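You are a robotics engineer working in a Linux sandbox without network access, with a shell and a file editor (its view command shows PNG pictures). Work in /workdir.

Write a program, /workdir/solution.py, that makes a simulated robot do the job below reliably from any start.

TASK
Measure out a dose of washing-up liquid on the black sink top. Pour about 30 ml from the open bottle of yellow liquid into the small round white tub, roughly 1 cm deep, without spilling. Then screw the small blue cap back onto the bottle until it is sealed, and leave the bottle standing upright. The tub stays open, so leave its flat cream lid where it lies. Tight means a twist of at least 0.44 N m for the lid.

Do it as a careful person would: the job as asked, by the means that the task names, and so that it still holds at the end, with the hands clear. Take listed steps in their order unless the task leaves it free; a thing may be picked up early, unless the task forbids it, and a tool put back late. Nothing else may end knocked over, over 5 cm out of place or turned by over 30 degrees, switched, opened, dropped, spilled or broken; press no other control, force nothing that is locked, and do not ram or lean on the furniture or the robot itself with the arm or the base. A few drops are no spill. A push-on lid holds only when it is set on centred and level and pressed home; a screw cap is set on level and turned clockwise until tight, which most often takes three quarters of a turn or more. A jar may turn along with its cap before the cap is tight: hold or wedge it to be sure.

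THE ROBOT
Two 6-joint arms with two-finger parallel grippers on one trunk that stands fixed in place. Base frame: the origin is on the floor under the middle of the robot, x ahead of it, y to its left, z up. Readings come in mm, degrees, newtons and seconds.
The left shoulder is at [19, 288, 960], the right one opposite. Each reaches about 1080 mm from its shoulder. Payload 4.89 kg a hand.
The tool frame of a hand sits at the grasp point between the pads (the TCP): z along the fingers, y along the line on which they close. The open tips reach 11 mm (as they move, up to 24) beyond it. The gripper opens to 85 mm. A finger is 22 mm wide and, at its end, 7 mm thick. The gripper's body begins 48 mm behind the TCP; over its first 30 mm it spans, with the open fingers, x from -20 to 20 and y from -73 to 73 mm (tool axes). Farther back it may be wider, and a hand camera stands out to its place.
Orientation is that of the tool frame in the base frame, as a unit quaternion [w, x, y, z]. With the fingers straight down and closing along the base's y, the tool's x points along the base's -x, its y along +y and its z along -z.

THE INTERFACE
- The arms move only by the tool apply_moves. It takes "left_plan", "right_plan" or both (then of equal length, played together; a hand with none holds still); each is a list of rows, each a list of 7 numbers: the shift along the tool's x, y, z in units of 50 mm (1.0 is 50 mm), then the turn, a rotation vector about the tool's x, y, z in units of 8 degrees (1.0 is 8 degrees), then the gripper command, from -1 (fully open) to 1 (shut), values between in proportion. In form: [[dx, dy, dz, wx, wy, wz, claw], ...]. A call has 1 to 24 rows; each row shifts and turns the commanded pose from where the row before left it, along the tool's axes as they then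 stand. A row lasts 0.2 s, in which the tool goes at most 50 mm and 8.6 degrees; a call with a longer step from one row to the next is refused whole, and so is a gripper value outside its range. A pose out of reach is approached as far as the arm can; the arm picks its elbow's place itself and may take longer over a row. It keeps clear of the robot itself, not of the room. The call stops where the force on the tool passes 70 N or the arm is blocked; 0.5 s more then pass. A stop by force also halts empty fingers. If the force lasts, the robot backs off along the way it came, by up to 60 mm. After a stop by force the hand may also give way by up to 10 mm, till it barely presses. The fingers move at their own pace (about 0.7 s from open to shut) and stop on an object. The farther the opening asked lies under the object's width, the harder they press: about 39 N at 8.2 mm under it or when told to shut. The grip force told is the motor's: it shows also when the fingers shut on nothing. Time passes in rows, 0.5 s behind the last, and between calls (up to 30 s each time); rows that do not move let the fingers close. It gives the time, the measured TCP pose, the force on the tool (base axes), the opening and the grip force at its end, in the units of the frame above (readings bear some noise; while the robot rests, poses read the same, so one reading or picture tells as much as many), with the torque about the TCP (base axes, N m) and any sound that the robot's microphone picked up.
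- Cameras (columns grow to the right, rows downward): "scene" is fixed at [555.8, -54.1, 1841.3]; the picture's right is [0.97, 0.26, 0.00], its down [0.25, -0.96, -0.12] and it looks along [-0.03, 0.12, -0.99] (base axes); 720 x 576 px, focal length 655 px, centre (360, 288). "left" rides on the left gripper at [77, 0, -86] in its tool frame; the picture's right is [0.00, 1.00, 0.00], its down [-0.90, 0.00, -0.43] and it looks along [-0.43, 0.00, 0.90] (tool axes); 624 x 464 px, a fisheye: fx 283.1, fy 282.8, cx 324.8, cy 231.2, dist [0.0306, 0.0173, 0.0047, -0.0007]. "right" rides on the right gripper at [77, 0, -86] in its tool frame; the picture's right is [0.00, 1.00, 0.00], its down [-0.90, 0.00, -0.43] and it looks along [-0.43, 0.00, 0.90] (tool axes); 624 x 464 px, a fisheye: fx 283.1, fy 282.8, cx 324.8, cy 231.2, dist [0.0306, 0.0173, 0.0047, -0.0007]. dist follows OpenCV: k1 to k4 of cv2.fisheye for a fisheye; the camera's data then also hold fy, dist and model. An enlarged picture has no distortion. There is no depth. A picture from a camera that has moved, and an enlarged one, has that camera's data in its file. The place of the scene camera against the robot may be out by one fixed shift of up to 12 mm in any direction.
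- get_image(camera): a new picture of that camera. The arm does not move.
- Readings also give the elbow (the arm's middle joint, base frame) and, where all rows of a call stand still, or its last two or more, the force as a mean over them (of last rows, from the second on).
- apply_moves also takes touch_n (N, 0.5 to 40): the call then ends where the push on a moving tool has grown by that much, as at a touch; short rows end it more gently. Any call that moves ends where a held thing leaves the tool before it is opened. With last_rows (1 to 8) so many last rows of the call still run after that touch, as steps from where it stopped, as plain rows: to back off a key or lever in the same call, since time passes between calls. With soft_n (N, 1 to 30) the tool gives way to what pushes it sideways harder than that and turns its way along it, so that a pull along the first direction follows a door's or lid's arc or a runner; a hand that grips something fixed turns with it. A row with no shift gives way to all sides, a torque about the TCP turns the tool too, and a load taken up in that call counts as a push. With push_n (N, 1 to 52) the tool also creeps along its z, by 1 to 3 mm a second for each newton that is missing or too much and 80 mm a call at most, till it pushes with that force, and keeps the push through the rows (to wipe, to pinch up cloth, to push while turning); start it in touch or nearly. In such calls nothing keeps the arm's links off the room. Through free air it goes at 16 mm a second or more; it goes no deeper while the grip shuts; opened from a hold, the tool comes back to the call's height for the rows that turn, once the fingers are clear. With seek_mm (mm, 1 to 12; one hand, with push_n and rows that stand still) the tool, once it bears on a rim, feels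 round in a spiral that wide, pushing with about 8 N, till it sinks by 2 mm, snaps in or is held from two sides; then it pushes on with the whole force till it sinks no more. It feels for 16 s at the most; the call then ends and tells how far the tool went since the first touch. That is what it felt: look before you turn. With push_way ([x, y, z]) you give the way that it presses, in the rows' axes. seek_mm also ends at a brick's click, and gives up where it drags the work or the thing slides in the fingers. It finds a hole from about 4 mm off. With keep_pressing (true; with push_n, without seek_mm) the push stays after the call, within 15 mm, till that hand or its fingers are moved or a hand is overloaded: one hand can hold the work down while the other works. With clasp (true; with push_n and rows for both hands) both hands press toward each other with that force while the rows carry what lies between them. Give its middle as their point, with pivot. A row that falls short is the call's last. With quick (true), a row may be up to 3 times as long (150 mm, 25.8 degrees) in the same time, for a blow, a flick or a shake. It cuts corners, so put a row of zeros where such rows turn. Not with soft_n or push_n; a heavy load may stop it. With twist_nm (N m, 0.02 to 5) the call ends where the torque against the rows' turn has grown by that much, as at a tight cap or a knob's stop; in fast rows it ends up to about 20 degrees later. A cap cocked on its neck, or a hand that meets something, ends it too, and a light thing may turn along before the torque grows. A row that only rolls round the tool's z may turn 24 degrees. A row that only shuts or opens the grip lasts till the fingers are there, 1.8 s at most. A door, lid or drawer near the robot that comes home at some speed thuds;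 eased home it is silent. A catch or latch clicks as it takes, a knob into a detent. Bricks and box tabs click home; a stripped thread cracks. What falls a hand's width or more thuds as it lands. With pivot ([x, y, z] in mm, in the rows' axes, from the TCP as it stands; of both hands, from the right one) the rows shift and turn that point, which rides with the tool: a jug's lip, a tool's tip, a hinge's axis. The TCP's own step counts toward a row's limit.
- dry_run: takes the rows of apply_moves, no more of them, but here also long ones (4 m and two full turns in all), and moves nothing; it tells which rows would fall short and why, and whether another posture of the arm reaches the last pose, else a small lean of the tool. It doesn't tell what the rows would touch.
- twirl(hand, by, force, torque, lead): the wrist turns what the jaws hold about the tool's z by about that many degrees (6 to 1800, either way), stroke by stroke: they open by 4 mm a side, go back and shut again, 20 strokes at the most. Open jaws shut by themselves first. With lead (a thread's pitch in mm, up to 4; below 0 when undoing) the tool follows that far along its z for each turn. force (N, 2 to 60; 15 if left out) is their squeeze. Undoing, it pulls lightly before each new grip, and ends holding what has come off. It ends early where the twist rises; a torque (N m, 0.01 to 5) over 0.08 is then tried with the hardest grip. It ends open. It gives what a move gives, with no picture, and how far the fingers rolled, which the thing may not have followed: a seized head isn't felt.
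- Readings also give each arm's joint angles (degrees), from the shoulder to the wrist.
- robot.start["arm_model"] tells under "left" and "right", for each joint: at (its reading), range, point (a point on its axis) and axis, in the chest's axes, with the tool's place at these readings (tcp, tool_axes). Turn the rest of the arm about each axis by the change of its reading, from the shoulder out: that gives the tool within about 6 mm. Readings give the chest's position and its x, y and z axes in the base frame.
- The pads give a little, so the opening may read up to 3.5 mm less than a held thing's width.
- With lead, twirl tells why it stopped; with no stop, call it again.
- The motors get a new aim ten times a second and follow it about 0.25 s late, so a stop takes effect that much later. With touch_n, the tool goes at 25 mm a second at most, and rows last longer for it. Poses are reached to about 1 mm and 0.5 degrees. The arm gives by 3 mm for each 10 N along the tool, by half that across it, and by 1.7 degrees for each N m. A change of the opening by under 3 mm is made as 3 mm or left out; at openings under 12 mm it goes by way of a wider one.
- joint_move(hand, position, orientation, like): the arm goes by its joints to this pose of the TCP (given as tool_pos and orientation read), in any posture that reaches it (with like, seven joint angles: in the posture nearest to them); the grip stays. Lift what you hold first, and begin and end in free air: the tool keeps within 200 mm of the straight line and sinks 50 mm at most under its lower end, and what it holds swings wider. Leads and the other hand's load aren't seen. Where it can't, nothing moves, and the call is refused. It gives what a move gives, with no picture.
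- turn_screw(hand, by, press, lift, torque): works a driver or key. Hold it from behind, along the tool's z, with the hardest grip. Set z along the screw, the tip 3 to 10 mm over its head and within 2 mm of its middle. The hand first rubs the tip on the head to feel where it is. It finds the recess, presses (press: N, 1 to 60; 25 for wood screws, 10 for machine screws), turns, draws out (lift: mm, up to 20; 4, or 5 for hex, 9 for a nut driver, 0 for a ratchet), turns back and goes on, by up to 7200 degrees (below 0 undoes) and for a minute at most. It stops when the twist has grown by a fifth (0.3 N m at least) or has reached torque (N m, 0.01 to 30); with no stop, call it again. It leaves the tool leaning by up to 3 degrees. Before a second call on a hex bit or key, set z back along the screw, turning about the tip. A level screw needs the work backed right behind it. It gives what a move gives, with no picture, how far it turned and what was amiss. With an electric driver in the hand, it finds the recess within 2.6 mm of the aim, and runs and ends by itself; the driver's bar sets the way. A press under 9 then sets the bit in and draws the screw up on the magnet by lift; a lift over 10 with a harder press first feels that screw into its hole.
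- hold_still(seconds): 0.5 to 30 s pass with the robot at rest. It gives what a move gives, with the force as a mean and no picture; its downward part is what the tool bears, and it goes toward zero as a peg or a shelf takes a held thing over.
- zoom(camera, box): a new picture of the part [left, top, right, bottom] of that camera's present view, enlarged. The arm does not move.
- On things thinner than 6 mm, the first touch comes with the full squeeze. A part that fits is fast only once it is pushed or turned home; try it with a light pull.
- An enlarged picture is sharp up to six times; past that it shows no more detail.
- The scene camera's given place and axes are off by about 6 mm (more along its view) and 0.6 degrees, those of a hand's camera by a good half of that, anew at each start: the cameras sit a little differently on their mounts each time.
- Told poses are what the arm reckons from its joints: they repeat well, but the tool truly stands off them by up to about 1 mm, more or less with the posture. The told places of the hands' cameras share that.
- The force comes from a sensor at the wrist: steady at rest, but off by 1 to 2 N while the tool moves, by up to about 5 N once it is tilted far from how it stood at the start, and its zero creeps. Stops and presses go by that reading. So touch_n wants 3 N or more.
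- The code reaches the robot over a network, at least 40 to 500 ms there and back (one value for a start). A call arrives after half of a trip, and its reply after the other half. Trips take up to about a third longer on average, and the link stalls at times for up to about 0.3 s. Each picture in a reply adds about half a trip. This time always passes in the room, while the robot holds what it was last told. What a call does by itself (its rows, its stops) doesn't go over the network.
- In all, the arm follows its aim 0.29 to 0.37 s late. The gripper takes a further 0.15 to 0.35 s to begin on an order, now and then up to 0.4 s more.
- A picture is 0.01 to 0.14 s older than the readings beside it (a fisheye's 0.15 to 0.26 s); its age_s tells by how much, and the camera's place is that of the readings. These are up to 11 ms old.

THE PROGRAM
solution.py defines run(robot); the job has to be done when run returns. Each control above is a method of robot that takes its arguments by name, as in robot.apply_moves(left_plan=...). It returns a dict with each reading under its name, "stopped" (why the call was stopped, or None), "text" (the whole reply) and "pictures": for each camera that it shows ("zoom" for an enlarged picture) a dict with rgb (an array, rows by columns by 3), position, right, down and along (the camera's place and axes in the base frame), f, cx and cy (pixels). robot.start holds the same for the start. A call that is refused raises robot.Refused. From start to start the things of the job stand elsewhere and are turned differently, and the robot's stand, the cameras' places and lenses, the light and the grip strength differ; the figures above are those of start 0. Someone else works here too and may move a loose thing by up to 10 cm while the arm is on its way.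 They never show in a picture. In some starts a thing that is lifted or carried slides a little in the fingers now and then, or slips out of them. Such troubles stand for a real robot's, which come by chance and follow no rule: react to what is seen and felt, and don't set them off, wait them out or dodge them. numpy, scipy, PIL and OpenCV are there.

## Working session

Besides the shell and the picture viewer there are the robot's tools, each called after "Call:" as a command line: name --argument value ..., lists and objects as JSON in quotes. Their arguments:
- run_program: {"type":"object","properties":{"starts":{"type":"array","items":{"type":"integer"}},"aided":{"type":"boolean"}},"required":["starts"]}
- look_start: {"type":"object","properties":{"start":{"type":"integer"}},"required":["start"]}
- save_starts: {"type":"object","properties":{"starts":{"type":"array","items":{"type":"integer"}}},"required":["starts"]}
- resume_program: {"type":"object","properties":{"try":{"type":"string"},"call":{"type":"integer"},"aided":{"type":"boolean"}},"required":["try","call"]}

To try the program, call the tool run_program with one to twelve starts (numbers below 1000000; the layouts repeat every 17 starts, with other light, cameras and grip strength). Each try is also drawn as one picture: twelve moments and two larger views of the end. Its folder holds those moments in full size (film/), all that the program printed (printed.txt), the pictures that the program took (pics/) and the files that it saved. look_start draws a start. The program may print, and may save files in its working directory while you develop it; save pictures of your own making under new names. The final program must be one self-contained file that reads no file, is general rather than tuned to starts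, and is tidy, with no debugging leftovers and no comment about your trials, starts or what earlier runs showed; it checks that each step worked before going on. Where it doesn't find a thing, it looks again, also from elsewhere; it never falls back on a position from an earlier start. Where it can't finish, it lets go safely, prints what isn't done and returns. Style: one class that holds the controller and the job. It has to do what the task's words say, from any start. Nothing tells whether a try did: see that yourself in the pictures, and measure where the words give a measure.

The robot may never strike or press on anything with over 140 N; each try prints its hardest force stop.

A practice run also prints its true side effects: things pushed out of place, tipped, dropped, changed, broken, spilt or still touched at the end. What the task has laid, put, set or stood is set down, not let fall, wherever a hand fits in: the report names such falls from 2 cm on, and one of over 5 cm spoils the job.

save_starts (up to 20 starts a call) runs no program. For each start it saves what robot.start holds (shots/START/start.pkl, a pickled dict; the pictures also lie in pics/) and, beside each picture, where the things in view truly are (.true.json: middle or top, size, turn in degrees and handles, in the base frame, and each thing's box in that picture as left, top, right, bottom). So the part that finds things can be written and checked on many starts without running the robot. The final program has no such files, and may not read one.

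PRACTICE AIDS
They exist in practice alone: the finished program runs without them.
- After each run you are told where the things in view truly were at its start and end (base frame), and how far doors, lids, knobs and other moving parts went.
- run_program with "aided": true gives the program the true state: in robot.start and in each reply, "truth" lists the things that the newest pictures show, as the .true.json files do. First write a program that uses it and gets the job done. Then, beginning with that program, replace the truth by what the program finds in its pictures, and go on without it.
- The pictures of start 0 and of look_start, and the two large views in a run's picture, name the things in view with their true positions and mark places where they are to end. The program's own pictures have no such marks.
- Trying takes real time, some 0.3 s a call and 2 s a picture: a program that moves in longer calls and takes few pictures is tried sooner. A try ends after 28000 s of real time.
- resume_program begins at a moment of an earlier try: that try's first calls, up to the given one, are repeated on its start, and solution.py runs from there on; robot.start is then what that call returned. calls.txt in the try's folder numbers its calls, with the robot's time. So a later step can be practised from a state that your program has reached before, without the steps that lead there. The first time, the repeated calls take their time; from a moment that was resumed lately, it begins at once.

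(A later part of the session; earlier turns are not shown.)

```bash
cd /workdir/dev; cat -n main.py | sed -n 420,820p
```

```text
   420	    def find_bottle(self, picture):
   421	        """The foot of the standing bottle, from the liquid that shows under and over its label, or None."""
   422	        def share(radius, heights, angles=range(-60, 61, 30)):
   423	            return np.mean([self.sample(liquid, feet + radius * toward @ self.spin(UP, angle) + height * UP)
   424	                            for height, angle in product(heights, angles)], axis=0)
   425	
   426	        liquid = dict(picture, rgb=self.yellow(picture))
   427	        feet = self.level_grid(self.corner, range(0, 420, 3), range(-560, 120, 3), 0)
   428	        toward = (picture["position"] - feet) * [1.0, 1.0, 0.0]
   429	        toward /= np.linalg.norm(toward, axis=2, keepdims=True) + 1e-9
   430	        wet = 0.3 * share(27, (8, 24)) + 0.7 * share(27, (122, 134)) * share(18, (115,), range(-90, 91, 45))
   431	        score = cv2.blur(wet - share(28, (-10, 45, 75, 100)) - 0.5 * share(38, (15, 115), (-90, 90)), (3, 3))
   432	        return feet[np.unravel_index(np.argmax(score), score.shape)] if score.max() > 0.48 else None
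   433	
   434	    def find_cap(self, picture):
   435	        """The foot of the loose cap, however it lies, or None."""
   436	        found = []
   437	        for outline in self.outlines(picture, self.cap_coloured(picture), 5):
   438	            middle, misfit = self.fit_standing(picture, outline, CAP, TOP + 8.0)
   439	            if misfit < 4.5 and self.on_top(middle, 330.0):
   440	                found.append((misfit, middle - 8.0 * UP))
   441	        return min(found, key=lambda entry: entry[0])[1] if found else None
   442	
   443	    def find_discs(self, picture):
   444	        """The tub and its lid, where seen: both have a light rim, but the tub is shaded inside, the lid cream."""
   445	        def yellowness(colours):
   446	            return np.median((colours[..., 0] - colours[..., 2]) / (colours.mean(axis=-1) + 1.0))
   447	
   448	        def around(*radii):
   449	            return np.array([[np.roll(light, np.round(self.bearing(angle)[:2] * radius / 2).astype(int), (0, 1))
   450	                              for angle in range(0, 360, 15)] for radius in radii])
   451	
   452	        white = yellowness(self.sample(picture, self.level_grid(self.corner, range(20, 180, 5), range(20, 150, 5), 0)))
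   453	        grid = self.level_grid(self.corner, np.arange(-60, 460, 2), np.arange(-620, 60, 2), TUB_HEIGHT)
   454	        colours = self.sample(picture, grid)
   455	        light = np.log(colours.mean(axis=2) + 12.0)
   456	        edges = around(34, 36, 38).max(axis=0) - around(44, 48, 54).min(axis=0)
   457	        score, found = cv2.blur(np.quantile(edges, 0.15, axis=0), (3, 3)), {}
   458	        while score.max() > 0.65:
   459	            middle = grid[np.unravel_index(np.argmax(score), score.shape)]
   460	            away = np.linalg.norm(grid - middle, axis=2)
   461	            score[away < 60] = 0.0
   462	            foot = self.find_rim(picture, middle - TUB_HEIGHT * UP, 16) if self.on_top(middle) else None
   463	            if foot is None:
   464	                continue
   465	            cream = yellowness(colours[away < 34]) - white
   466	            uneven = np.ptp(np.percentile(light[away < 34], [10, 90]))
   467	            hollow = np.percentile(light[away < 40], 85) - np.median(light[away < 18])
   468	            if uneven > 0.4 and hollow > max(0.06, 1.7 * cream):
   469	                found.setdefault("tub", foot)
   470	            elif 0.05 < cream < 0.4:
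   471	                ray = middle - picture["position"]
   472	                found.setdefault("lid", foot + np.r_[(LID_HEIGHT - TUB_HEIGHT) * ray[:2] / ray[2], 0.0])
   473	        return found
   474	
   475	    def find_rim(self, picture, guess, reach):
   476	        """The foot of the tub within reach of the guess, from the far half of its rim, or None."""
   477	        span = np.arange(-reach - 45, reach + 46)
   478	        light = np.log(self.sample(picture, self.level_grid(guess, span, span, TUB_HEIGHT)).mean(axis=2) + 12.0)
   479	        x, y = np.mgrid[-45:46, -45:46]
   480	        radius, away = np.hypot(x, y), (guess - picture["position"])[:2]
   481	        far = x * away[0] + y * away[1] > -0.3 * radius * np.linalg.norm(away)
   482	        inside, outside = far & (radius > 36) & (radius <= 39), far & (radius > 39) & (radius <= 42)
   483	        pattern = inside / inside.sum() - outside / outside.sum()
   484	        score = cv2.matchTemplate(light, pattern.astype(np.float32), cv2.TM_CCORR)
   485	        shift = np.array(np.unravel_index(np.argmax(score), score.shape)) - reach
   486	        return guess + [*shift, 0] if score.max() > 0.4 and np.abs(shift).max() < reach else None
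   487	
   488	    def overhead(self, hand):
   489	        """The hand's present pose, raised to where it passes over everything."""
   490	        place, axes = self.pose(hand)
   491	        return np.r_[place[:2], max(place[2], TRANSIT)], axes
   492	
   493	    def rolled(self, path, goal):
   494	        """The left hand's path continued to the goal, rolling the way round that the wrist allows."""
   495	        short, long = (path + self.between(path[-1], goal, np.inf, 100.0, way) for way in (False, True))
   496	        return long if self.sweep("left", short, OPEN) is None else short
   497	
   498	    def way_to(self, pose):
   499	        """A path of the left hand: straight to a pose that is near and turned alike, else over everything."""
   500	        place, axes = self.pose("left")
   501	        if np.linalg.norm((pose[0] - place)[:2]) < 70.0 and np.trace(axes.T @ pose[1]) > 2.98:
   502	            return [pose]
   503	        return self.rolled([self.overhead("left")], (np.r_[pose[0][:2], max(pose[0][2], TRANSIT)], pose[1])) + [pose]
   504	
   505	    def go_left(self, poses):
   506	        """Take the left hand to the first of these poses that has room; tells whether one had."""
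   507	        path = self.choose(map(self.way_to, poses), lambda path: self.clearance("left", path))
   508	        if path is not None:
   509	            self.move("left", path)
   510	        return path is not None
   511	
   512	    def survey(self, *needed):
   513	        """Look over the top from one view after another; tells whether the needed things were seen."""
   514	        missing = set(needed)
   515	        for place, yaw, lean in VIEWS:
   516	            if not self.go_left([(np.array(place, float), self.downward(yaw, lean))]):
   517	                continue
   518	            picture = self.look("left")
   519	            if self.corner is None:
   520	                self.corner = self.find_corner(picture)
   521	            if self.corner is None:
   522	                continue
   523	            found = dict(self.find_discs(picture), cap=self.find_cap(picture), bottle=self.find_bottle(picture))
   524	            if self.held is not None:
   525	                del found["bottle"]
   526	            found = {name: place for name, place in found.items() if place is not None}
   527	            self.places.update(found)
   528	            missing -= set(found)
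   529	            if not missing:
   530	                return True
   531	        return False
   532	
   533	    def park_left(self):
   534	        self.move("left", self.way_to((LEFT_PARK, self.downward())))
   535	
   536	    # ------------------------------------------------------------------ the bottle
   537	
   538	    def heading(self):
   539	        ahead = self.pose("right")[1][:, 2]
   540	        return np.degrees(np.arctan2(ahead[1], ahead[0]))
   541	
   542	    def neck(self):
   543	        """The middle of the held bottle's neck ring."""
   544	        place, axes = self.pose("right")
   545	        return place + axes @ self.held
   546	
   547	    def bottle_pose(self, spot, heading, lift=0.0, held=None):
   548	        """The right hand's pose that has the bottle upright with its foot over the spot."""
   549	        axes = self.sideways(heading)
   550	        return np.r_[spot[:2], TOP + RING_HEIGHT + lift] - axes @ (self.held if held is None else held), axes
   551	
   552	    def before_bottle(self, heading, back, lift):
   553	        return self.bottle_pose(self.places["bottle"] - back * self.bearing(heading), heading, lift, GRASP)
   554	
   555	    def ready_right(self):
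   556	        """Turn the right hand from fingers down to the level posture, wrist up, in free air."""
   557	        x, y, z, w = Rotation.from_matrix(self.sideways(30.0)).as_quat()
   558	        self.state = self.robot.joint_move(hand="right", position=RIGHT_READY.tolist(),
   559	                                           orientation=[w, x, y, z], like=[-10, -25, 0, 130, 15, -50, 0])
   560	        if self.state["stopped"]:
   561	            raise RuntimeError(f"the right hand was stopped: {self.state['stopped']}")
   562	
   563	    def sight_bottle(self, aside):
   564	        """Measure the free bottle with the right camera; tells whether it is no farther aside than so."""
   565	        ring = self.places["bottle"] + RING_HEIGHT * UP
   566	        seen = self.fit_ring(self.look_closely("right", ring, 50.0), ring)
   567	        if seen is None or abs(seen[2] - ring[2]) > 18.0:
   568	            return False
   569	        self.places["bottle"] = np.r_[seen[:2], TOP]
   570	        return abs((seen - ring) @ self.bearing(self.heading() + 90.0)) < aside
   571	
   572	    def take_bottle(self):
   573	        """Come at the bottle from the side, looking again on the way, and grip it."""
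   574	        def approach(heading):
   575	            return [self.overhead("right"), self.before_bottle(heading, 120.0, 170.0),
   576	                    self.before_bottle(heading, 120.0, 50.0), self.before_bottle(heading, 70.0, 0.0),
   577	                    self.before_bottle(heading, 0.0, 0.0)]
   578	
   579	        for _ in range(4):
   580	            heading = self.choose((30, 40, 20, 50, 10, 60, 0, 70, -15), lambda heading: self.clearance(
   581	                "right", approach(heading), things=("tub", "lid")))
   582	            if heading is None:
   583	                raise RuntimeError("there is no room to take the bottle")
   584	            self.move("right", approach(heading)[:3])
   585	            if self.sight_bottle(30.0):
   586	                self.move("right", approach(heading)[3:4], step=25.0)
   587	                if self.sight_bottle(30.0):
   588	                    self.move("right", approach(heading)[3:], step=15.0)
   589	                    if self.close_on_bottle():
   590	                        return
   591	            self.find_again()
   592	        raise RuntimeError("the bottle could not be gripped")
   593	
   594	    def find_things(self):
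   595	        if not self.survey("bottle", "tub"):
   596	            raise RuntimeError("the standing bottle and the tub are not both seen")
   597	        self.park_left()
   598	
   599	    def find_again(self):
   600	        """Let the standing bottle be, take the right hand out of the view and look over the top anew."""
   601	        self.draw_back()
   602	        self.move("right", [self.overhead("right"), (RIGHT_READY, self.sideways(30.0))], step=25.0)
   603	        self.find_things()
   604	
   605	    def draw_back(self):
   606	        """Open the right hand and draw it back from the bottle."""
   607	        self.grip("right", OPEN)
   608	        self.held = None
   609	        self.attempt("right", [self.shifted("right", -70.0 * self.bearing(self.heading()))], step=20.0)
   610	
   611	    def close_on_bottle(self):
   612	        """Centre the open hand on the standing bottle and shut it; tells whether it holds."""
   613	        if not self.sight_bottle(15.0):
   614	            return False
   615	        self.move("right", [self.before_bottle(self.heading(), 0.0, 0.0)], step=10.0)
   616	        self.held = GRASP
   617	        if not 50.0 < self.grip("right", 0.0) < 62.0 or not self.measure_hold():
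   618	            return False
   619	        # The jaws centre the standing bottle, which shows how far off the camera's place is.
   620	        error = np.array([TOP + RING_HEIGHT - self.neck()[2], -self.held[1], 0.0])
   621	        self.camera_error["right"] += error
   622	        self.held = self.held + error
   623	        del self.places["bottle"]
   624	        return True
   625	
   626	    def measure_hold(self):
   627	        """See where the bottle now sits in the fingers; tells whether it is still there."""
   628	        place, axes = self.pose("right")
   629	        guess = self.neck() - 15.0 * axes[:, 0]
   630	        ring = self.fit_ring(self.look_closely("right", guess, 42.0), guess, axes[:, 0])
   631	        if ring is None or self.state["right_grip_width"] < 30.0:
   632	            return False
   633	        self.held = axes.T @ (ring - place)
   634	        return True
   635	
   636	    def slid(self):
   637	        return self.held[0] < GRASP[0] - 10.0 or abs(self.held[2] - GRASP[2]) > 9.0
   638	
   639	    def set_down(self):
   640	        """Lower the upright bottle until it stands."""
   641	        depth = self.neck()[2] - TOP - RING_HEIGHT
   642	        if depth > 1.5:
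   643	            self.attempt("right", [self.shifted("right", -(depth + 3.0) * UP)], step=4.0, touch_n=5.0)
   644	
   645	    def regrip(self):
   646	        """Stand the bottle where it is and take a fresh, straight hold of it."""
   647	        self.set_down()
   648	        self.places["bottle"] = np.r_[self.neck()[:2], TOP]
   649	        self.grip("right", 78.0)
   650	        self.held = None
   651	        if not self.close_on_bottle():
   652	            self.find_again()
   653	            self.take_bottle()
   654	
   655	    def route(self, start, goal):
   656	        """Spots from start to goal, straight or by one corner, that keep the bottle's foot clear."""
   657	        def line(a, b, step):
   658	            count = int(np.linalg.norm(b - a) // step) + 1
   659	            return a + np.outer(np.arange(1, count + 1) / count, b - a)
   660	
   661	        def cost(corners):
   662	            legs = list(zip([start] + corners, corners))
   663	            crowding = np.maximum(20.0 - self.footing(np.vstack([line(a, b, 8.0) for a, b in legs])), 0.0)
   664	            return sum(np.linalg.norm(b - a) + 20.0 for a, b in legs) + (crowding ** 2).sum()
   665	
   666	        detours = self.level_grid(self.corner, range(50, 380, 30), range(-400, -30, 30), 0).reshape(-1, 3)
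   667	        corners = min([[goal]] + [[detour, goal] for detour in detours], key=cost)
   668	        return np.vstack([line(a, b, 90.0) for a, b in zip([start] + corners, corners)])
   669	
   670	    def carry_path(self, goal, heading):
   671	        start = np.r_[self.neck()[:2], TOP]
   672	        spots = np.vstack([start, self.route(start, goal)])
   673	        lift = CARRY if self.footing(spots).min() > -10.0 else CARRY + 25.0
   674	        return [self.bottle_pose(spot, turn, lift)
   675	                for spot, turn in zip(spots, np.linspace(self.heading(), heading, len(spots)))]
   676	
   677	    def carry(self, goal, heading):
   678	        """Bring the bottle over a spot in short, low legs, with a fresh hold whenever it slides."""
   679	        for _ in range(5):
   680	            for pose in self.carry_path(goal, heading):
   681	                stopped = self.attempt("right", [pose], step=15.0, turn=4.0)
   682	                if not self.measure_hold() or stopped or self.slid():
   683	                    self.regrip()
   684	                    break
   685	            else:
   686	                return
   687	        raise RuntimeError("the bottle does not stay in the fingers")
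   688	
   689	    def spots_near(self, x, y):
   690	        """Spots on the black top over which the left hand can stand upright, the nearest first."""
   691	        spots = self.level_grid(self.corner, range(85, 176, 20), range(y - 60, y + 61, 20), 0).reshape(-1, 3)
   692	        return spots[np.argsort(np.linalg.norm(spots - self.corner - [x, y, 0], axis=1))]
   693	
   694	    def stand_bottle(self, keep_free=np.empty((0, 4))):
   695	        """Stand the bottle where its cap can be turned, out of the way of these balls, and hold it."""
   696	        def gap(option):
   697	            spot, heading = option
   698	            final = self.sweep("right", [self.bottle_pose(spot, heading)], 58.0)
   699	            if final is None or self.gap_between(final[-1], keep_free) < 0.0:
   700	                return -np.inf
   701	            return self.clearance("right", self.carry_path(spot, heading), 58.0, ())
   702	
   703	        spots = self.spots_near(160, -220)
   704	        option = self.choose(product(spots[self.footing(spots) > 25.0], (40, 20, 60, 0)), gap)
   705	        if option is None:
   706	            raise RuntimeError("there is no room to stand the bottle")
   707	        self.carry(*option)
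   708	        self.regrip()
   709	
   710	    # ------------------------------------------------------------------ the dose
   711	
   712	    def pour_pose(self, heading, tilt):
   713	        """The hand's pose at a tilt to the right: first about the foot, then about the lip."""
   714	        axes = self.sideways(heading, tilt)
   715	        lip = self.held + [BOTTLE_HEIGHT - RING_HEIGHT, 13.0, 0.0]
   716	        sine, cosine = np.sin(np.radians(tilt)), np.cos(np.radians(tilt))
   717	        height = max(CARRY + BOTTLE_HEIGHT * cosine + 16.0 * sine, 18.0 + 58.0 * sine + (lip[0] + 20.0) * cosine)
   718	        aside = 2.0 + max(150.0 - BOTTLE_HEIGHT * sine - 13.0 * cosine, 0.0)
   719	        return self.places["tub"] + aside * self.bearing(heading + 90.0) + height * UP - axes @ lip, axes
   720	
   721	    def pour_spot(self, heading):
   722	        return self.places["tub"] + 152.0 * self.bearing(heading + 90.0)
   723	
   724	    def pour_heading(self):
   725	        """A heading with room for the arm, and if possible with the bottle's foot over bare top."""
   726	        def bare(heading):
   727	            foot = self.pour_spot(heading) + np.outer([0.0, 30.0, 60.0], self.bearing(heading + 90.0))
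   728	            gaps = np.minimum(self.footing(foot), 15.0)
   729	            return gaps[0] + 0.2 * gaps[1:].sum() - 0.15 * abs(heading - 20.0)
   730	
   731	        def gap(heading):
   732	            path = self.carry_path(self.pour_spot(heading), heading)
   733	            path += [self.pour_pose(heading, tilt) for tilt in (20.0, 40.0, 60.0, 75.0, 88.0)]
   734	            return self.clearance("right", path, 58.0, ())
   735	
   736	        heading = self.choose(sorted(range(-40, 71, 10), key=bare, reverse=True), gap)
   737	        if heading is None:
   738	            raise RuntimeError("there is no room to pour")
   739	        return heading
   740	
   741	    def tilt_to(self, heading, tilts, turn=5.0):
   742	        self.move("right", [self.pour_pose(heading, tilt) for tilt in tilts], step=20.0, turn=turn)
   743	
   744	    def far_wall(self, picture, foot, heights, radii, angles):
   745	        """Points on a round wall, by height and by angle from the side that is farthest from the camera."""
   746	        away = foot - picture["position"]
   747	        arc = np.array([self.bearing(np.degrees(np.arctan2(away[1], away[0])) + angle) for angle in angles])
   748	        return foot + np.outer(heights, UP)[:, None] + radii[:, None, None] * arc
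   749	
   750	    def find_level(self, picture, foot):
   751	        """The height of the liquid in the upright bottle, or None."""
   752	        heights = np.arange(60.0, 195.0, 0.25)
   753	        wall = self.far_wall(picture, foot, heights, np.interp(heights, *zip(*BORE)), range(-40, 41, 4))
   754	        wet = self.sample(dict(picture, rgb=self.yellow(picture)), wall).mean(axis=1)
   755	        fall = np.convolve(wet, np.r_[np.full(16, -1 / 16), 0.0, np.full(32, 1 / 32)], "valid")
   756	        return heights[32 + np.argmax(fall)] if fall.max() > 0.6 else None
   757	
   758	    def find_dose(self, picture, foot):
   759	        """How much lies in the tub, from how far under the rim the liquid meets the far wall."""
   760	        heights = np.arange(0.0, 36.0, 0.2)
   761	        colours = self.sample(picture, self.far_wall(picture, foot, heights, 33.0 + 0.15 * heights, range(0, 51, 5)))
   762	        light = np.log(colours.mean(axis=2) + 10.0)
   763	        rims = heights[118 + np.argmax(light[115:-6] - light[121:], axis=0)]
   764	        hue = (colours[..., 2] - colours[..., 0]) / (colours[..., 2] + colours[..., 0] + 10.0)
   765	        wet = np.abs(hue - np.median(hue[(heights > 22.0) & (heights < 26.0)], axis=0)) > 0.1
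   766	        return TUB_AREA * np.median(0.2 * wet[heights < 24.0].sum(axis=0) + 26.7 - rims)
   767	
   768	    def measure_volume(self):
   769	        """How much the upright bottle holds."""
   770	        for _ in range(4):
   771	            picture = self.look_closely("right", self.neck() - 50.0 * UP, 45.0)
   772	            level = self.find_level(picture, self.neck() - RING_HEIGHT * UP)
   773	            if level is not None:
   774	                return np.pi * np.mean(np.interp(np.linspace(0.0, level, 400), *zip(*BORE)) ** 2) * level / 1000.0
   775	            self.wait(2.0)
   776	        raise RuntimeError("the liquid in the bottle is not seen")
   777	
   778	    @staticmethod
   779	    def head(volume, tilt):
   780	        """How high the liquid's surface stands over the lip at this tilt."""
   781	        heights = np.arange(0.5, BOTTLE_HEIGHT)
   782	        radii = np.interp(heights, *zip(*BORE))
   783	        sine, cosine = np.sin(np.radians(tilt)), np.cos(np.radians(tilt))
   784	
   785	        def excess(head):
   786	            depths = np.clip((((BOTTLE_HEIGHT - heights) * cosine + head) / sine - BORE[-1][1]) / radii, -1.0, 1.0)
   787	            return (radii ** 2 * (np.arccos(-depths) + depths * np.sqrt(1.0 - depths ** 2))).sum() / 1000.0 - volume
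   788	
   789	        return brentq(excess, -250.0, 100.0)
   790	
   791	    def tilt_for(self, volume, head):
   792	        return brentq(lambda tilt: self.head(volume, tilt) - head, 5.0, 100.0)
   793	
   794	    def watch(self):
   795	        """Check the hold and the tub's place; gives what lies in the tub, or None if either is amiss."""
   796	        if not self.measure_hold() or self.slid():
   797	            return None
   798	        picture = self.look("right")
   799	        tub = self.find_rim(picture, self.places["tub"], 32)
   800	        if tub is None:
   801	            return None
   802	        self.places["tub"] = tub
   803	        return self.find_dose(picture, tub)
   804	
   805	    def aim(self, tilt, home):
   806	        """Bring the lip over the tub at a tilt at which nothing runs; gives the heading and the dose so far.
   807	
   808	        If the tub is not there, the bottle goes back to its home (spot, heading) while the tub is sought.
   809	        """
   810	        for _ in range(4):
   811	            heading = self.pour_heading()
   812	            self.carry(self.pour_spot(heading), heading)
   813	            self.tilt_to(heading, (0.0, 20.0, 40.0, tilt))
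   814	            poured = self.watch()
   815	            if poured is not None:
   816	                return heading, poured
   817	            self.right_bottle(heading)
   818	            if self.measure_hold() and not self.slid():
   819	                self.carry(*home)
   820	                self.set_down()
```

```bash
cd /workdir/dev; cat -n main.py | sed -n 820,1260p
```

```text
   820	                self.set_down()
   821	                self.find_again()
   822	                self.take_bottle()
   823	        raise RuntimeError("the tub is not seen under the bottle's lip")
   824	
   825	    def right_bottle(self, heading):
   826	        self.tilt_to(heading, (40.0, 20.0, 0.0))
   827	
   828	    def dose(self):
   829	        """Pour in portions; after each, tilt well back, let the liquid settle and measure it in the tub."""
   830	        volume, asked = self.measure_volume(), 0.0
   831	        dry = self.tilt_for(volume, 0.0) - 11.0
   832	        home = np.r_[self.neck()[:2], TOP], self.heading()
   833	        heading, poured = self.aim(dry, home)
   834	        for _ in range(12):
   835	            if poured >= ENOUGH:
   836	                break
   837	            portion = min(DOSE - poured, 11.0)
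   838	            asked += portion
   839	            steepest = self.tilt_for(volume - max(poured, 8.0) - portion, 7.0)
   840	            self.tilt_to(heading, [min(self.tilt_for(volume - asked, 4.5), steepest)], turn=2.0)
   841	            self.wait(float(np.clip((ENOUGH - poured) / FLOW, 0.5, 6.0)))
   842	            self.tilt_to(heading, [dry], turn=3.0)
   843	            self.wait(3.0)
   844	            poured = self.watch()
   845	            if poured is None:
   846	                self.right_bottle(heading)
   847	                heading, poured = self.aim(dry, home)
   848	        self.right_bottle(heading)
   849	        if poured < ENOUGH:
   850	            raise RuntimeError("the dose is not seen in the tub")
   851	        return poured
   852	
   853	    # ------------------------------------------------------------------ the cap
   854	
   855	    def neck_views(self, *yaws):
   856	        """Look down on the bottle's neck at one yaw after another; gives each yaw with its picture."""
   857	        for yaw in yaws:
   858	            if self.go_left([(self.ring + 55.0 * UP, self.downward(yaw))]):
   859	                yield yaw, self.look_closely("left", self.ring + 8.0 * UP, 42.0)
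   860	        raise RuntimeError("the bottle's neck is not clearly seen")
   861	
   862	    def locate_neck(self):
   863	        """Look down on the ring from two sides, which gives both its place and the left camera's offset."""
   864	        self.ring, yaws, rows, sights = self.neck(), [], [], []
   865	        for yaw, picture in self.neck_views(30.0, -50.0, 5.0, -25.0, 55.0, -75.0):
   866	            seen = self.fit_ring(picture, self.ring, tolerance=0.45)
   867	            if seen is not None:
   868	                yaws.append(yaw)
   869	                rows.append(np.column_stack([np.eye(3)[:, :2], -self.pose("left")[1]]))
   870	                sights.append(seen - (TOP + RING_HEIGHT) * UP)
   871	                if np.ptp(yaws) >= 50.0:
   872	                    break
   873	        solution = np.linalg.lstsq(np.vstack(rows), np.concatenate(sights), rcond=None)[0]
   874	        self.ring = np.r_[solution[:2], TOP + RING_HEIGHT]
   875	        self.camera_error["left"] += solution[2:]
   876	
   877	    def cap_height(self):
   878	        """How high the cap's middle sits over the ring, or None if the neck is bare."""
   879	        def capped(numbers):
   880	            ring = np.r_[numbers[:2], self.ring[2]]
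   881	            return np.vstack([self.round_body(ring, RING), self.round_body(ring + numbers[2] * UP, CAP)])
   882	
   883	        for views, (_, picture) in enumerate(self.neck_views(0.0, 30.0, -40.0, -15.0), 1):
   884	            mask = self.cap_coloured(picture)
   885	            top = self.round_body(self.ring, [(SEATED + 8.0, 2.0), (SEATED + 8.0, 6.0)])
   886	            if self.sample(dict(picture, rgb=mask), top[None]).mean() < 0.8:
   887	                if self.fit_ring(picture, self.ring) is not None:
   888	                    return None
   889	                continue
   890	            for outline in self.outlines(picture, mask, 25):
   891	                (x, y, height), misfit = self.fit(picture, outline, capped, np.r_[self.ring[:2], SEATED])
   892	                if misfit < 0.6 * views and np.linalg.norm([x, y] - self.ring[:2]) < 12.0:
   893	                    return height
   894	
   895	    def cap_outlines(self, picture):
   896	        """The cap-coloured outlines in a close picture, without their dim mirror images in the top."""
   897	        mask = np.zeros(1, bool) if picture is None else self.cap_coloured(picture)
   898	        if not mask.any():
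   899	            return []
   900	        light = self.channels(picture)[1]
   901	        return self.outlines(picture, mask & (light > 0.4 * np.median(light[mask])), 15)
   902	
   903	    def sight_cap(self, flat=(True, False)):
   904	        """The loose cap's middle and axis (which may point either way) and their picture, or None.
   905	
   906	        The cap is tried flat on one of its ends, or on its side, or both.
   907	        """
   908	        picture, fits = self.look_closely("left", self.places["cap"] + 12.0 * UP, 55.0), []
   909	        for outline in self.cap_outlines(picture):
   910	            middle, misfit = self.fit_standing(picture, outline, CAP, TOP + 8.0, UPPER_SIDE)
   911	            if misfit > 5.0 or np.linalg.norm(middle - self.places["cap"]) > 50.0:
   912	                continue
   913	            if True in flat:
   914	                fits.append((misfit, middle, UP))
   915	            for turn in (0.0, 60.0, 120.0) if False in flat else ():
   916	                (x, y, turn), misfit = self.fit(picture, outline, lambda lie: self.round_body(
   917	                    np.r_[lie[:2], TOP + 16.0], CAP, self.bearing(lie[2])), np.r_[middle[:2], turn], UPPER_SIDE)
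   918	                fits.append((misfit, np.array([x, y, TOP + 16.0]), self.bearing(turn)))
   919	        misfit, middle, axis = min(fits, key=lambda entry: entry[0], default=(np.inf, None, None))
   920	        if misfit > 1.6:
   921	            return None
   922	        self.places["cap"] = np.r_[middle[:2], TOP]
   923	        return middle, axis, picture
   924	
   925	    def closed_end(self, middle, axis, picture):
   926	        """The way from the cap's middle to its closed top; the open end is dark and unevenly lit."""
   927	        facing = axis * np.sign(axis @ (picture["position"] - middle))
   928	        face = self.round_body(middle, [(8.0, radius) for radius in range(2, 13, 2)], facing)
   929	        dark, light = np.percentile(self.sample(picture, face[None])[..., 1], [10, 90])
   930	        brightest = np.percentile(self.channels(picture)[1][self.cap_coloured(picture)], 85)
   931	        return -facing if dark < 0.75 * light and dark < 0.6 * brightest else facing
   932	
   933	    def view_cap(self, axis, angle):
   934	        """Look at the loose cap from within an angle of an axis; tells whether there was room to."""
   935	        def near_axis(pose):
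   936	            sight = pose[0] + pose[1] @ self.mounts["left"]["position"] - self.places["cap"]
   937	            return abs(sight @ axis) > np.cos(np.radians(angle)) * np.linalg.norm(sight)
   938	
   939	        poses = ((self.places["cap"] + 90.0 * UP + ahead * self.bearing(yaw), self.downward(yaw, lean))
   940	                 for lean, ahead, yaw in product((0, 15, -15, 30, -30), (25.0, -30.0), YAWS))
   941	        return self.go_left(filter(near_axis, poses))
   942	
   943	    def inspect_cap(self):
   944	        """The loose cap's middle and the way to its closed top, or None if it is hidden or out of reach."""
   945	        for _ in range(4):
   946	            if "cap" not in self.places and not self.survey("cap") or not self.view_cap(UP, 27.0):
   947	                return None
   948	            sight = self.sight_cap()
   949	            if sight is not None and sight[1][2] < 0.5:
   950	                sight = self.sight_cap([False]) if self.view_cap(sight[1], 62.0) else None
   951	            if sight is not None:
   952	                return sight[0], self.closed_end(*sight)
   953	            del self.places["cap"]
   954	        return None
   955	
   956	    @staticmethod
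   957	    def cap_hold(*stands):
   958	        """The cap's middle in the tool frame, so that the finger tips just clear the top.
   959	
   960	        The stands are the hand's lean and the height of the cap's middle at one or both ends of a move.
   961	        """
   962	        leans, heights = np.array(stands, float).T
   963	        downs = np.column_stack([np.sin(np.radians(leans)), np.cos(np.radians(leans))])
   964	        depths = np.abs(downs) @ [11.0, TIP] + 2.5 - heights
   965	        if np.ptp(leans) == 0.0:
   966	            downs, depths = [downs[0], [1.0, 0.0]], [depths[0], 8.0 * downs[0, 0]]
   967	        x, z = np.linalg.solve(downs, depths)
   968	        return np.array([x, 0.0, z])
   969	
   970	    def cap_pose(self, middle, yaw, lean, hold):
   971	        axes = self.downward(yaw, lean)
   972	        return middle - axes @ hold, axes
   973	
   974	    def way_to_cap(self, middle, *grasp):
   975	        return self.way_to(self.cap_pose(middle + 35.0 * UP, *grasp)) + [self.cap_pose(middle, *grasp)]
   976	
   977	    def pick_cap(self, middle, *grasp):
   978	        """Make sure from close by that the cap still lies there, then grip it; tells whether it is held."""
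   979	        self.opening["left"] = CAP_OPENING
   980	        path = self.way_to_cap(middle, *grasp)
   981	        self.move("left", path[:-1])
   982	        sight = self.sight_cap([middle[2] < TOP + 12.0])
   983	        if sight is None or np.linalg.norm(sight[0] - middle) > 5.0:
   984	            return False
   985	        self.move("left", path[-1:], step=12.0)
   986	        return 12.0 < self.grip("left", 0.0) < 35.0
   987	
   988	    def carry_cap(self, path):
   989	        """Tells whether the cap is still in the fingers at the path's end."""
   990	        held = not self.attempt("left", path, step=15.0, turn=6.0) and self.state["left_grip_width"] > 12.0
   991	        self.places.pop("cap", None)
   992	        return held
   993	
   994	    def lay_cap(self, path, hold):
   995	        """Carry the cap along a path and lower it from there until it touches the top."""
   996	        if self.carry_cap(path):
   997	            place, axes = self.pose("left")
   998	            middle = place + axes @ hold
   999	            self.attempt("left", [self.shifted("left", (TOP + 5.0 - middle[2]) * UP)], step=2.0, touch_n=4.0)
  1000	            self.places["cap"] = np.r_[middle[:2], TOP]
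  1001	
  1002	    def release_cap(self):
  1003	        self.grip("left", CAP_OPENING)
  1004	        self.move("left", [self.shifted("left", 40.0 * UP)], step=15.0)
  1005	
  1006	    def cap_moves(self, top):
  1007	        """The turns that bring the cap nearer to upright and the moves that leave it as it lies.
  1008	
  1009	        Each is the hand's yaw and lean at the pick, its lean at the end and the cap's height there.
  1010	        From its side the cap need only be tipped so far that it settles on its open end.
  1011	        """
  1012	        if abs(top[2]) > 0.5:
  1013	            tips = ((35, -55), (-55, 35)) if top[2] < 0.0 else ()
  1014	            return ([(yaw, lean, end, 16.0) for (lean, end), yaw in product(tips, YAWS)],
  1015	                    [(yaw, lean, lean, 8.0) for lean, yaw in product(LEANS, YAWS)])
  1016	        toward = np.degrees(np.arctan2(top[1], top[0]))
  1017	        tips = ((180, 25, -55), (180, 0, -60), (0, -50, 35), (0, -25, 35))
  1018	        return ([(toward + yaw + skew, lean, end, self.cap_reach(90.0 - abs(end - lean)))
  1019	                 for skew, (yaw, lean, end) in product((0, 12, -12), tips)],
  1020	                [(toward + yaw, lean, lean, 16.0) for lean, yaw in product(LEANS, (0, 90, 180, 270))])
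  1021	
  1022	    @staticmethod
  1023	    def cap_reach(tilt):
  1024	        """How high the middle of the tilted cap is when it touches the top."""
  1025	        return 16.0 * np.sin(np.radians(tilt)) + 8.0 * np.cos(np.radians(tilt))
  1026	
  1027	    def shift_cap(self, middle, top):
  1028	        """Turn the cap toward upright, or else lay it where there is more room; tells whether there was a way."""
  1029	        def roomy(spot):
  1030	            return self.clearance("left", self.way_to((spot + 25.0 * UP, self.downward(-30.0))), CAP_OPENING) > 5.0
  1031	
  1032	        def ways(moves, spots, lift):
  1033	            for yaw, lean, end, height in moves:
  1034	                grasp = yaw, lean, self.cap_hold((lean, middle[2] - TOP), (end, height))
  1035	                path = self.way_to_cap(middle, *grasp) + [self.cap_pose(middle + lift * UP, *grasp)]
  1036	                if self.clearance("left", path, CAP_OPENING) < 3.0:
  1037	                    continue
  1038	                for spot, turn in product(spots, (15, -30, 45)):
  1039	                    above, down = (self.cap_pose(spot + (height + gap) * UP, turn - 180 * (end < 0), end, grasp[2])
  1040	                                   for gap in (lift, 8.0))
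  1041	                    whole = self.rolled(path, above) + [down]
  1042	                    yield grasp, whole, whole[len(path) - 1:]
  1043	
  1044	        spots = self.spots_near(125, -80)
  1045	        spots = spots[self.distances(spots, self.boxes([SINK], ("tub", "lid"))) > 55.0]
  1046	        spots = list(islice(filter(roomy, spots), 2))
  1047	        elsewhere = [spot for spot in spots if np.linalg.norm(spot - middle) > 45.0]
  1048	        turns, moves = self.cap_moves(top)
  1049	        for options in ((turns, spots, 50.0), (moves, elsewhere, 50.0), (moves, elsewhere, 260.0)):
  1050	            way = self.choose(ways(*options), lambda way: self.clearance("left", way[1], CAP_OPENING))
  1051	            if way is not None:
  1052	                grasp, _, onward = way
  1053	                if self.pick_cap(middle, *grasp):
  1054	                    self.lay_cap(onward, grasp[2])
  1055	                self.release_cap()
  1056	                return True
  1057	        return False
  1058	
  1059	    def bring_cap(self, middle):
  1060	        """Carry the upright cap to the neck, low for as long as can be; tells whether there was a way."""
  1061	        gap = (middle - self.ring) * [1.0, 1.0, 0.0]
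  1062	        beside = self.ring + gap * min(120.0 / np.linalg.norm(gap), 1.0)
  1063	        places = middle + 30.0 * UP, np.r_[beside[:2], middle[2] + 30.0], beside + 50.0 * UP, self.ring + 50.0 * UP
  1064	
  1065	        def onward(grasp):
  1066	            return [self.cap_pose(place, *grasp) for place in places]
  1067	
  1068	        grasp = self.choose(((yaw, lean, self.cap_hold((lean, 8.0))) for lean, yaw in product(LEANS[:5], YAWS)),
  1069	                            lambda grasp: self.clearance(
  1070	                                "left", self.way_to_cap(middle, *grasp) + onward(grasp), CAP_OPENING))
  1071	        if grasp is None:
  1072	            return False
  1073	        if self.pick_cap(middle, *grasp) and self.carry_cap(onward(grasp)) and not self.seat_cap(grasp[2]):
  1074	            self.lay_cap(onward(grasp)[::-1], grasp[2])
  1075	        self.release_cap()
  1076	        if "cap" in self.places:
  1077	            self.locate_neck()
  1078	        return True
  1079	
  1080	    def seat_cap(self, hold):
  1081	        """Lower the held cap onto the neck, feeling for it if need be; tells whether it slipped over the neck."""
  1082	        def sunk():
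  1083	            return self.pose("left")[0][2] - ring[2] < SEATED + 4.0
  1084	
  1085	        axes = self.pose("left")[1]
  1086	        ring = self.ring - axes @ hold
  1087	        if not self.carry_cap([(ring + (ON_RIM + 8.0) * UP, axes)]):
  1088	            return False
  1089	        self.attempt("left", [(ring + (SEATED - 3.0) * UP, axes)], step=3.0, touch_n=4.0)
  1090	        for feeling in ({}, {"seek_mm": 6.0}):
  1091	            if not sunk():
  1092	                self.attempt("left", [self.pose("left")] * 8, push_n=8.0, push_way=list(-axes[2]), **feeling)
  1093	        return sunk()
  1094	
  1095	    def screw(self, height, jammed):
  1096	        """Turn the cap on the neck until the twist says that it is tight; tells whether it did.
  1097	
  1098	        A cap that jammed too early is undone first, and one that sits too high is seated anew.
  1099	        """
  1100	        hold = np.array([0.0, 0.0, 17.0])
  1101	        self.opening["left"] = CAP_OPENING
  1102	        self.move("left", [(self.ring + (height + hold[2]) * UP, self.pose("left")[1])], step=10.0)
  1103	        if jammed:
  1104	            self.state = self.robot.twirl(hand="left", by=-360, lead=-PITCH, torque=2.0 * TORQUE)
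  1105	        if jammed or height > SEATED + 3.0:
  1106	            self.grip("left", 0.0)
  1107	            self.seat_cap(hold)
  1108	        self.state = self.robot.twirl(hand="left", by=720, lead=PITCH, torque=TORQUE)
  1109	        tight = "rose to the torque" in self.state["text"]
  1110	        self.release_cap()
  1111	        return tight
  1112	
  1113	    def make_room(self):
  1114	        """Stand the bottle away from the loose cap or, if that is hidden, from where the hand may hide it."""
  1115	        self.park_left()
  1116	        spot = self.places.get("cap", np.r_[self.pose("right")[0][:2], TOP])
  1117	        self.stand_bottle(np.array([[*(spot + lift * UP), 110.0] for lift in (60.0, 200.0)]))
  1118	        self.locate_neck()
  1119	
  1120	    def fetch_cap(self):
  1121	        """Take one step toward having the loose cap on the neck."""
  1122	        lie = self.inspect_cap()
  1123	        if lie is None or not (lie[1][2] > 0.5 and self.bring_cap(lie[0]) or self.shift_cap(*lie)):
  1124	            self.make_room()
  1125	
  1126	    def close_bottle(self):
  1127	        """Bring the cap, in whatever way it lies, onto the neck and screw it tight."""
  1128	        self.stand_bottle()
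  1129	        self.locate_neck()
  1130	        tight = False
  1131	        for _ in range(16):
  1132	            height = None if "cap" in self.places else self.cap_height()
  1133	            if height is None:
  1134	                tight = False
  1135	                self.fetch_cap()
  1136	            elif tight and height < TIGHT + 2.0:
  1137	                return
  1138	            else:
  1139	                tight = self.screw(height, jammed=tight)
  1140	        raise RuntimeError("the cap could not be screwed tight")
  1141	
  1142	    # ------------------------------------------------------------------ the job
  1143	
  1144	    def pour(self):
  1145	        self.move("right", [(RIGHT_PARK, self.downward())])
  1146	        self.find_things()
  1147	        self.ready_right()
  1148	        self.take_bottle()
  1149	        print(f"Poured about {self.dose():.0f} ml into the tub.")
  1150	
  1151	    def leave_bottle(self):
  1152	        """Let the closed bottle go, see that it stands, and take both hands away."""
  1153	        self.draw_back()
  1154	        if self.cap_height() is None:
  1155	            raise RuntimeError("the cap is not seen on the bottle")
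  1156	        self.park_left()
  1157	        self.move("right", [self.overhead("right")], step=20.0)
  1158	
  1159	    def let_go(self):
  1160	        """After a trouble: stand up and release what is held, and take the hands away."""
  1161	        if self.held is not None:
  1162	            if self.pose("right")[1][2, 0] < 0.98:
  1163	                self.right_bottle(self.heading())
  1164	            self.set_down()
  1165	            self.draw_back()
  1166	        self.release_cap()
  1167	        self.park_left()
  1168	
  1169	    def work(self):
  1170	        steps = [("pour the dose", self.pour), ("screw the cap on", self.close_bottle),
  1171	                 ("leave the bottle standing", self.leave_bottle)]
  1172	        try:
  1173	            while steps:
  1174	                steps[0][1]()
  1175	                del steps[0]
  1176	            print("The dose is in the tub, and the closed bottle stands upright.")
  1177	        except (RuntimeError, self.robot.Refused) as trouble:
  1178	            print(f"Not done: {'; '.join(name for name, _ in steps)}, because {trouble}.")
  1179	            try:
  1180	                self.let_go()
  1181	            except (RuntimeError, self.robot.Refused) as further:
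  1182	                print(f"The hands are not clear, because {further}.")
  1183	
  1184	
  1185	def run(robot):
  1186	    DoseAndCap(robot).work()
```

```bash
cd /workdir/dev; cat hook9.py; cat build.py; cat spy.py; cat ev.py; cat t34.py; ls ../runs | tail -30
```

```text
def run(robot):
    robot=Spy(robot); s=DoseAndCap(robot); t0=time.time(); log=[]
    def wrap(name,fmt):
        f=getattr(s,name)
        def g(*a,**k):
            r=f(*a,**k); t=fmt(r,a)
            if t: log.append(t)
            return r
        setattr(s,name,g)
    n=lambda r:'-' if r is None else '%.1f'%r
    wrap('watch',lambda r,a:'w'+n(r)); wrap('measure_volume',lambda r,a:'V'+n(r)); wrap('regrip',lambda r,a:'regrip#%d'%robot.n)
    wrap('pour_heading',lambda r,a:'hd%d'%r); wrap('survey',lambda r,a:'survey%s%s'%(a,'' if r else 'FAIL'))
    wrap('cap_height',lambda r,a:'h'+n(r)); wrap('inspect_cap',lambda r,a:'cap'+brief(r)); wrap('seat_cap',lambda r,a:'seat%s%s'%(r,'(seek)' if 'sank' in str(s.state['stopped']) else ''))
    wrap('screw',lambda r,a:'screw%s'%r); wrap('pick_cap',lambda r,a:'' if r else 'nopick'); wrap('carry_cap',lambda r,a:'' if r else 'LOST#%d%s'%(robot.n,s.pose('left')[0].round()))
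    wrap('find_again',lambda r,a:'AGAIN#%d'%robot.n); wrap('make_room',lambda r,a:'room'); wrap('shift_cap',lambda r,a:'shift%s'%r)
    wrap('take_bottle',lambda r,a:checkpoint(s,'taken')); wrap('dose',lambda r,a:checkpoint(s,'dosed')); wrap('locate_neck',lambda r,a:checkpoint(s,'neck'))
    try: s.work()
    finally: print(' '.join(log)); print('real %.0f'%(time.time()-t0))
import sys,base64,zlib,pickle
out=open('/workdir/dev/main.py').read()+open('/workdir/dev/spy.py').read()
if len(sys.argv)>2:
    b=open(sys.argv[2],'rb').read(); print('resume at call',pickle.loads(b)[0])
    out+='CK=%r\n'%base64.b64encode(zlib.compress(b,9)).decode()
out+=open('/workdir/dev/'+sys.argv[1]).read()
open('/workdir/solution.py','w').write(out); compile(out,'solution.py','exec')


import pickle, base64, zlib, time
np.set_printoptions(precision=1,suppress=True,linewidth=200)
class Spy:
    def __init__(s,r):
        s.r=r; s.start=r.start; s.Refused=r.Refused; s.T={}; s.see(r.start); s.n=0
    def see(s,o):
        for t in o.get('truth',[]) or []:
            n=t['name']
            if n=='lid' and t['size'][0]<40: n='cap'
            s.T[n]=t
        return o
    def __getattr__(s,k):
        f=getattr(s.r,k)
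        def g(**kw):
            s.n+=1
            return s.see(f(**kw))
        return g
def checkpoint(s,name,**extra):
    d={k:v for k,v in s.__dict__.items() if k!='robot' and not callable(v)}
    d['mounts']={h:dict(m,rgb=np.zeros_like(m['rgb'])) for h,m in d['mounts'].items()}
    d['state']={k:v for k,v in d['state'].items() if k!='pictures'}
    pickle.dump((s.robot.n,d,extra),open(f'ck_{name}.pkl','wb'))
def restore(robot):
    n,d,extra=pickle.loads(zlib.decompress(base64.b64decode(CK)))
    s=DoseAndCap.__new__(DoseAndCap); s.__dict__.update(d); s.robot=Spy(robot); s.robot.n=n
    return s,extra
def brief(v):
    if isinstance(v,dict): return 'pic'
    if isinstance(v,(tuple,list)): return '('+','.join(brief(x) for x in v)+')'
    if isinstance(v,np.ndarray): return str(v).replace('  ',' ') if v.size<5 else 'arr'
    if isinstance(v,float): return '%.1f'%v
    return str(v)
def trace(s,*names,truth=()):
    def wrap(name,f):
        def g(*a,**k):
            r=f(*a,**k); c=s.robot.T.get('cap') if name in truth else None
            print('#%d %.0fs'%(s.robot.n,s.state['t']),name,brief(a) if name in('pick_cap',) else '','->',brief(r),('T%s t%s'%(c['centre'],c['tilt']) if c else ''),flush=True); return r
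        return g
    for n in names: setattr(s,n,wrap(n,getattr(s,n)))
from off import *
import sys,os
s=job(0)
def volumes(d):
    out=[]
    for f in sorted(glob.glob(d+'/pics/*_zoom.png')):
        p=pic(f)
        if not (985<p['position'][2]<1045 and abs(p['right'][2])<0.03 and abs(p['along'][2])<0.5 and p['along'][0]>0): continue
        ol=s.outlines(p,s.cap_coloured(p),15)
        if not ol: continue
        g=p['position']+ol[0].mean(0)*92
        ring,mis=s.fit(p,ol[0],lambda c:s.round_body(c,RING),g)
        if mis>1 or np.linalg.norm(ring-p['position'])>125: continue
        lv=s.find_level(p,ring-RING_HEIGHT*UP)
        out.append((int(os.path.basename(f)[:3]),None if lv is None else np.pi*np.mean(np.interp(np.linspace(0,lv,400),*zip(*BORE))**2)*lv/1000))
    return out
if __name__=='__main__':
  for a in sys.argv[1:]:
    for d in sorted(glob.glob(f'/workdir/runs/{a}*')):
        v=volumes(d); print(os.path.basename(d),' '.join('%d:%s'%(n,'-' if x is None else '%.0f'%x) for n,x in v))
from ds import *
import sys
s=job(0); T=[]
for d in sys.argv[1:]:
    P=layout(num(d)); n,D,e=load(d+'/ck_dosed.pkl'); tub=D['places']['tub']
    for f in sorted(glob.glob(d+'/pics/*_right.png'))[3:]:
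        p=pic(f); R=np.array([-0.9*p['down']-0.43*p['along'],p['right'],0.9*p['along']-0.43*p['down']]).T
        p['position']=p['position']+R@D['camera_error']['right']; foot=s.find_rim(p,tub,32)
        if foot is None: foot=tub
        H=np.arange(36,-4,-.2); im=s.sample(p,s.far_wall(p,foot,H,33+.15*H,np.arange(70,-50,-.5))).astype(np.uint8)[...,::-1].copy()
        cv2.putText(im,'%s %s %.1f'%(d[-3:],f[-13:-10],s.find_dose(p,foot)),(2,12),0,0.45,(0,0,255)); im[:,[40,140]]=255; T.append(im)
while len(T)%5: T.append(T[0]*0)
cv2.imwrite('/tmp/a.png',np.vstack([np.hstack(T[i:i+5]) for i in range(0,len(T),5)]))
028_start101
028_start102
028_start103
030_start104
030_start105
030_start106
030_start107
030_start108
030_start118
031_start109
031_start110
031_start111
031_start112
031_start113
031_start114
031_start115
031_start118
032_start111
033_start111
034_start114
034_start116
034_start117
034_start119
034_start120
034_start121
034_start122
034_start123
034_start124
034_start125
035_start121
```

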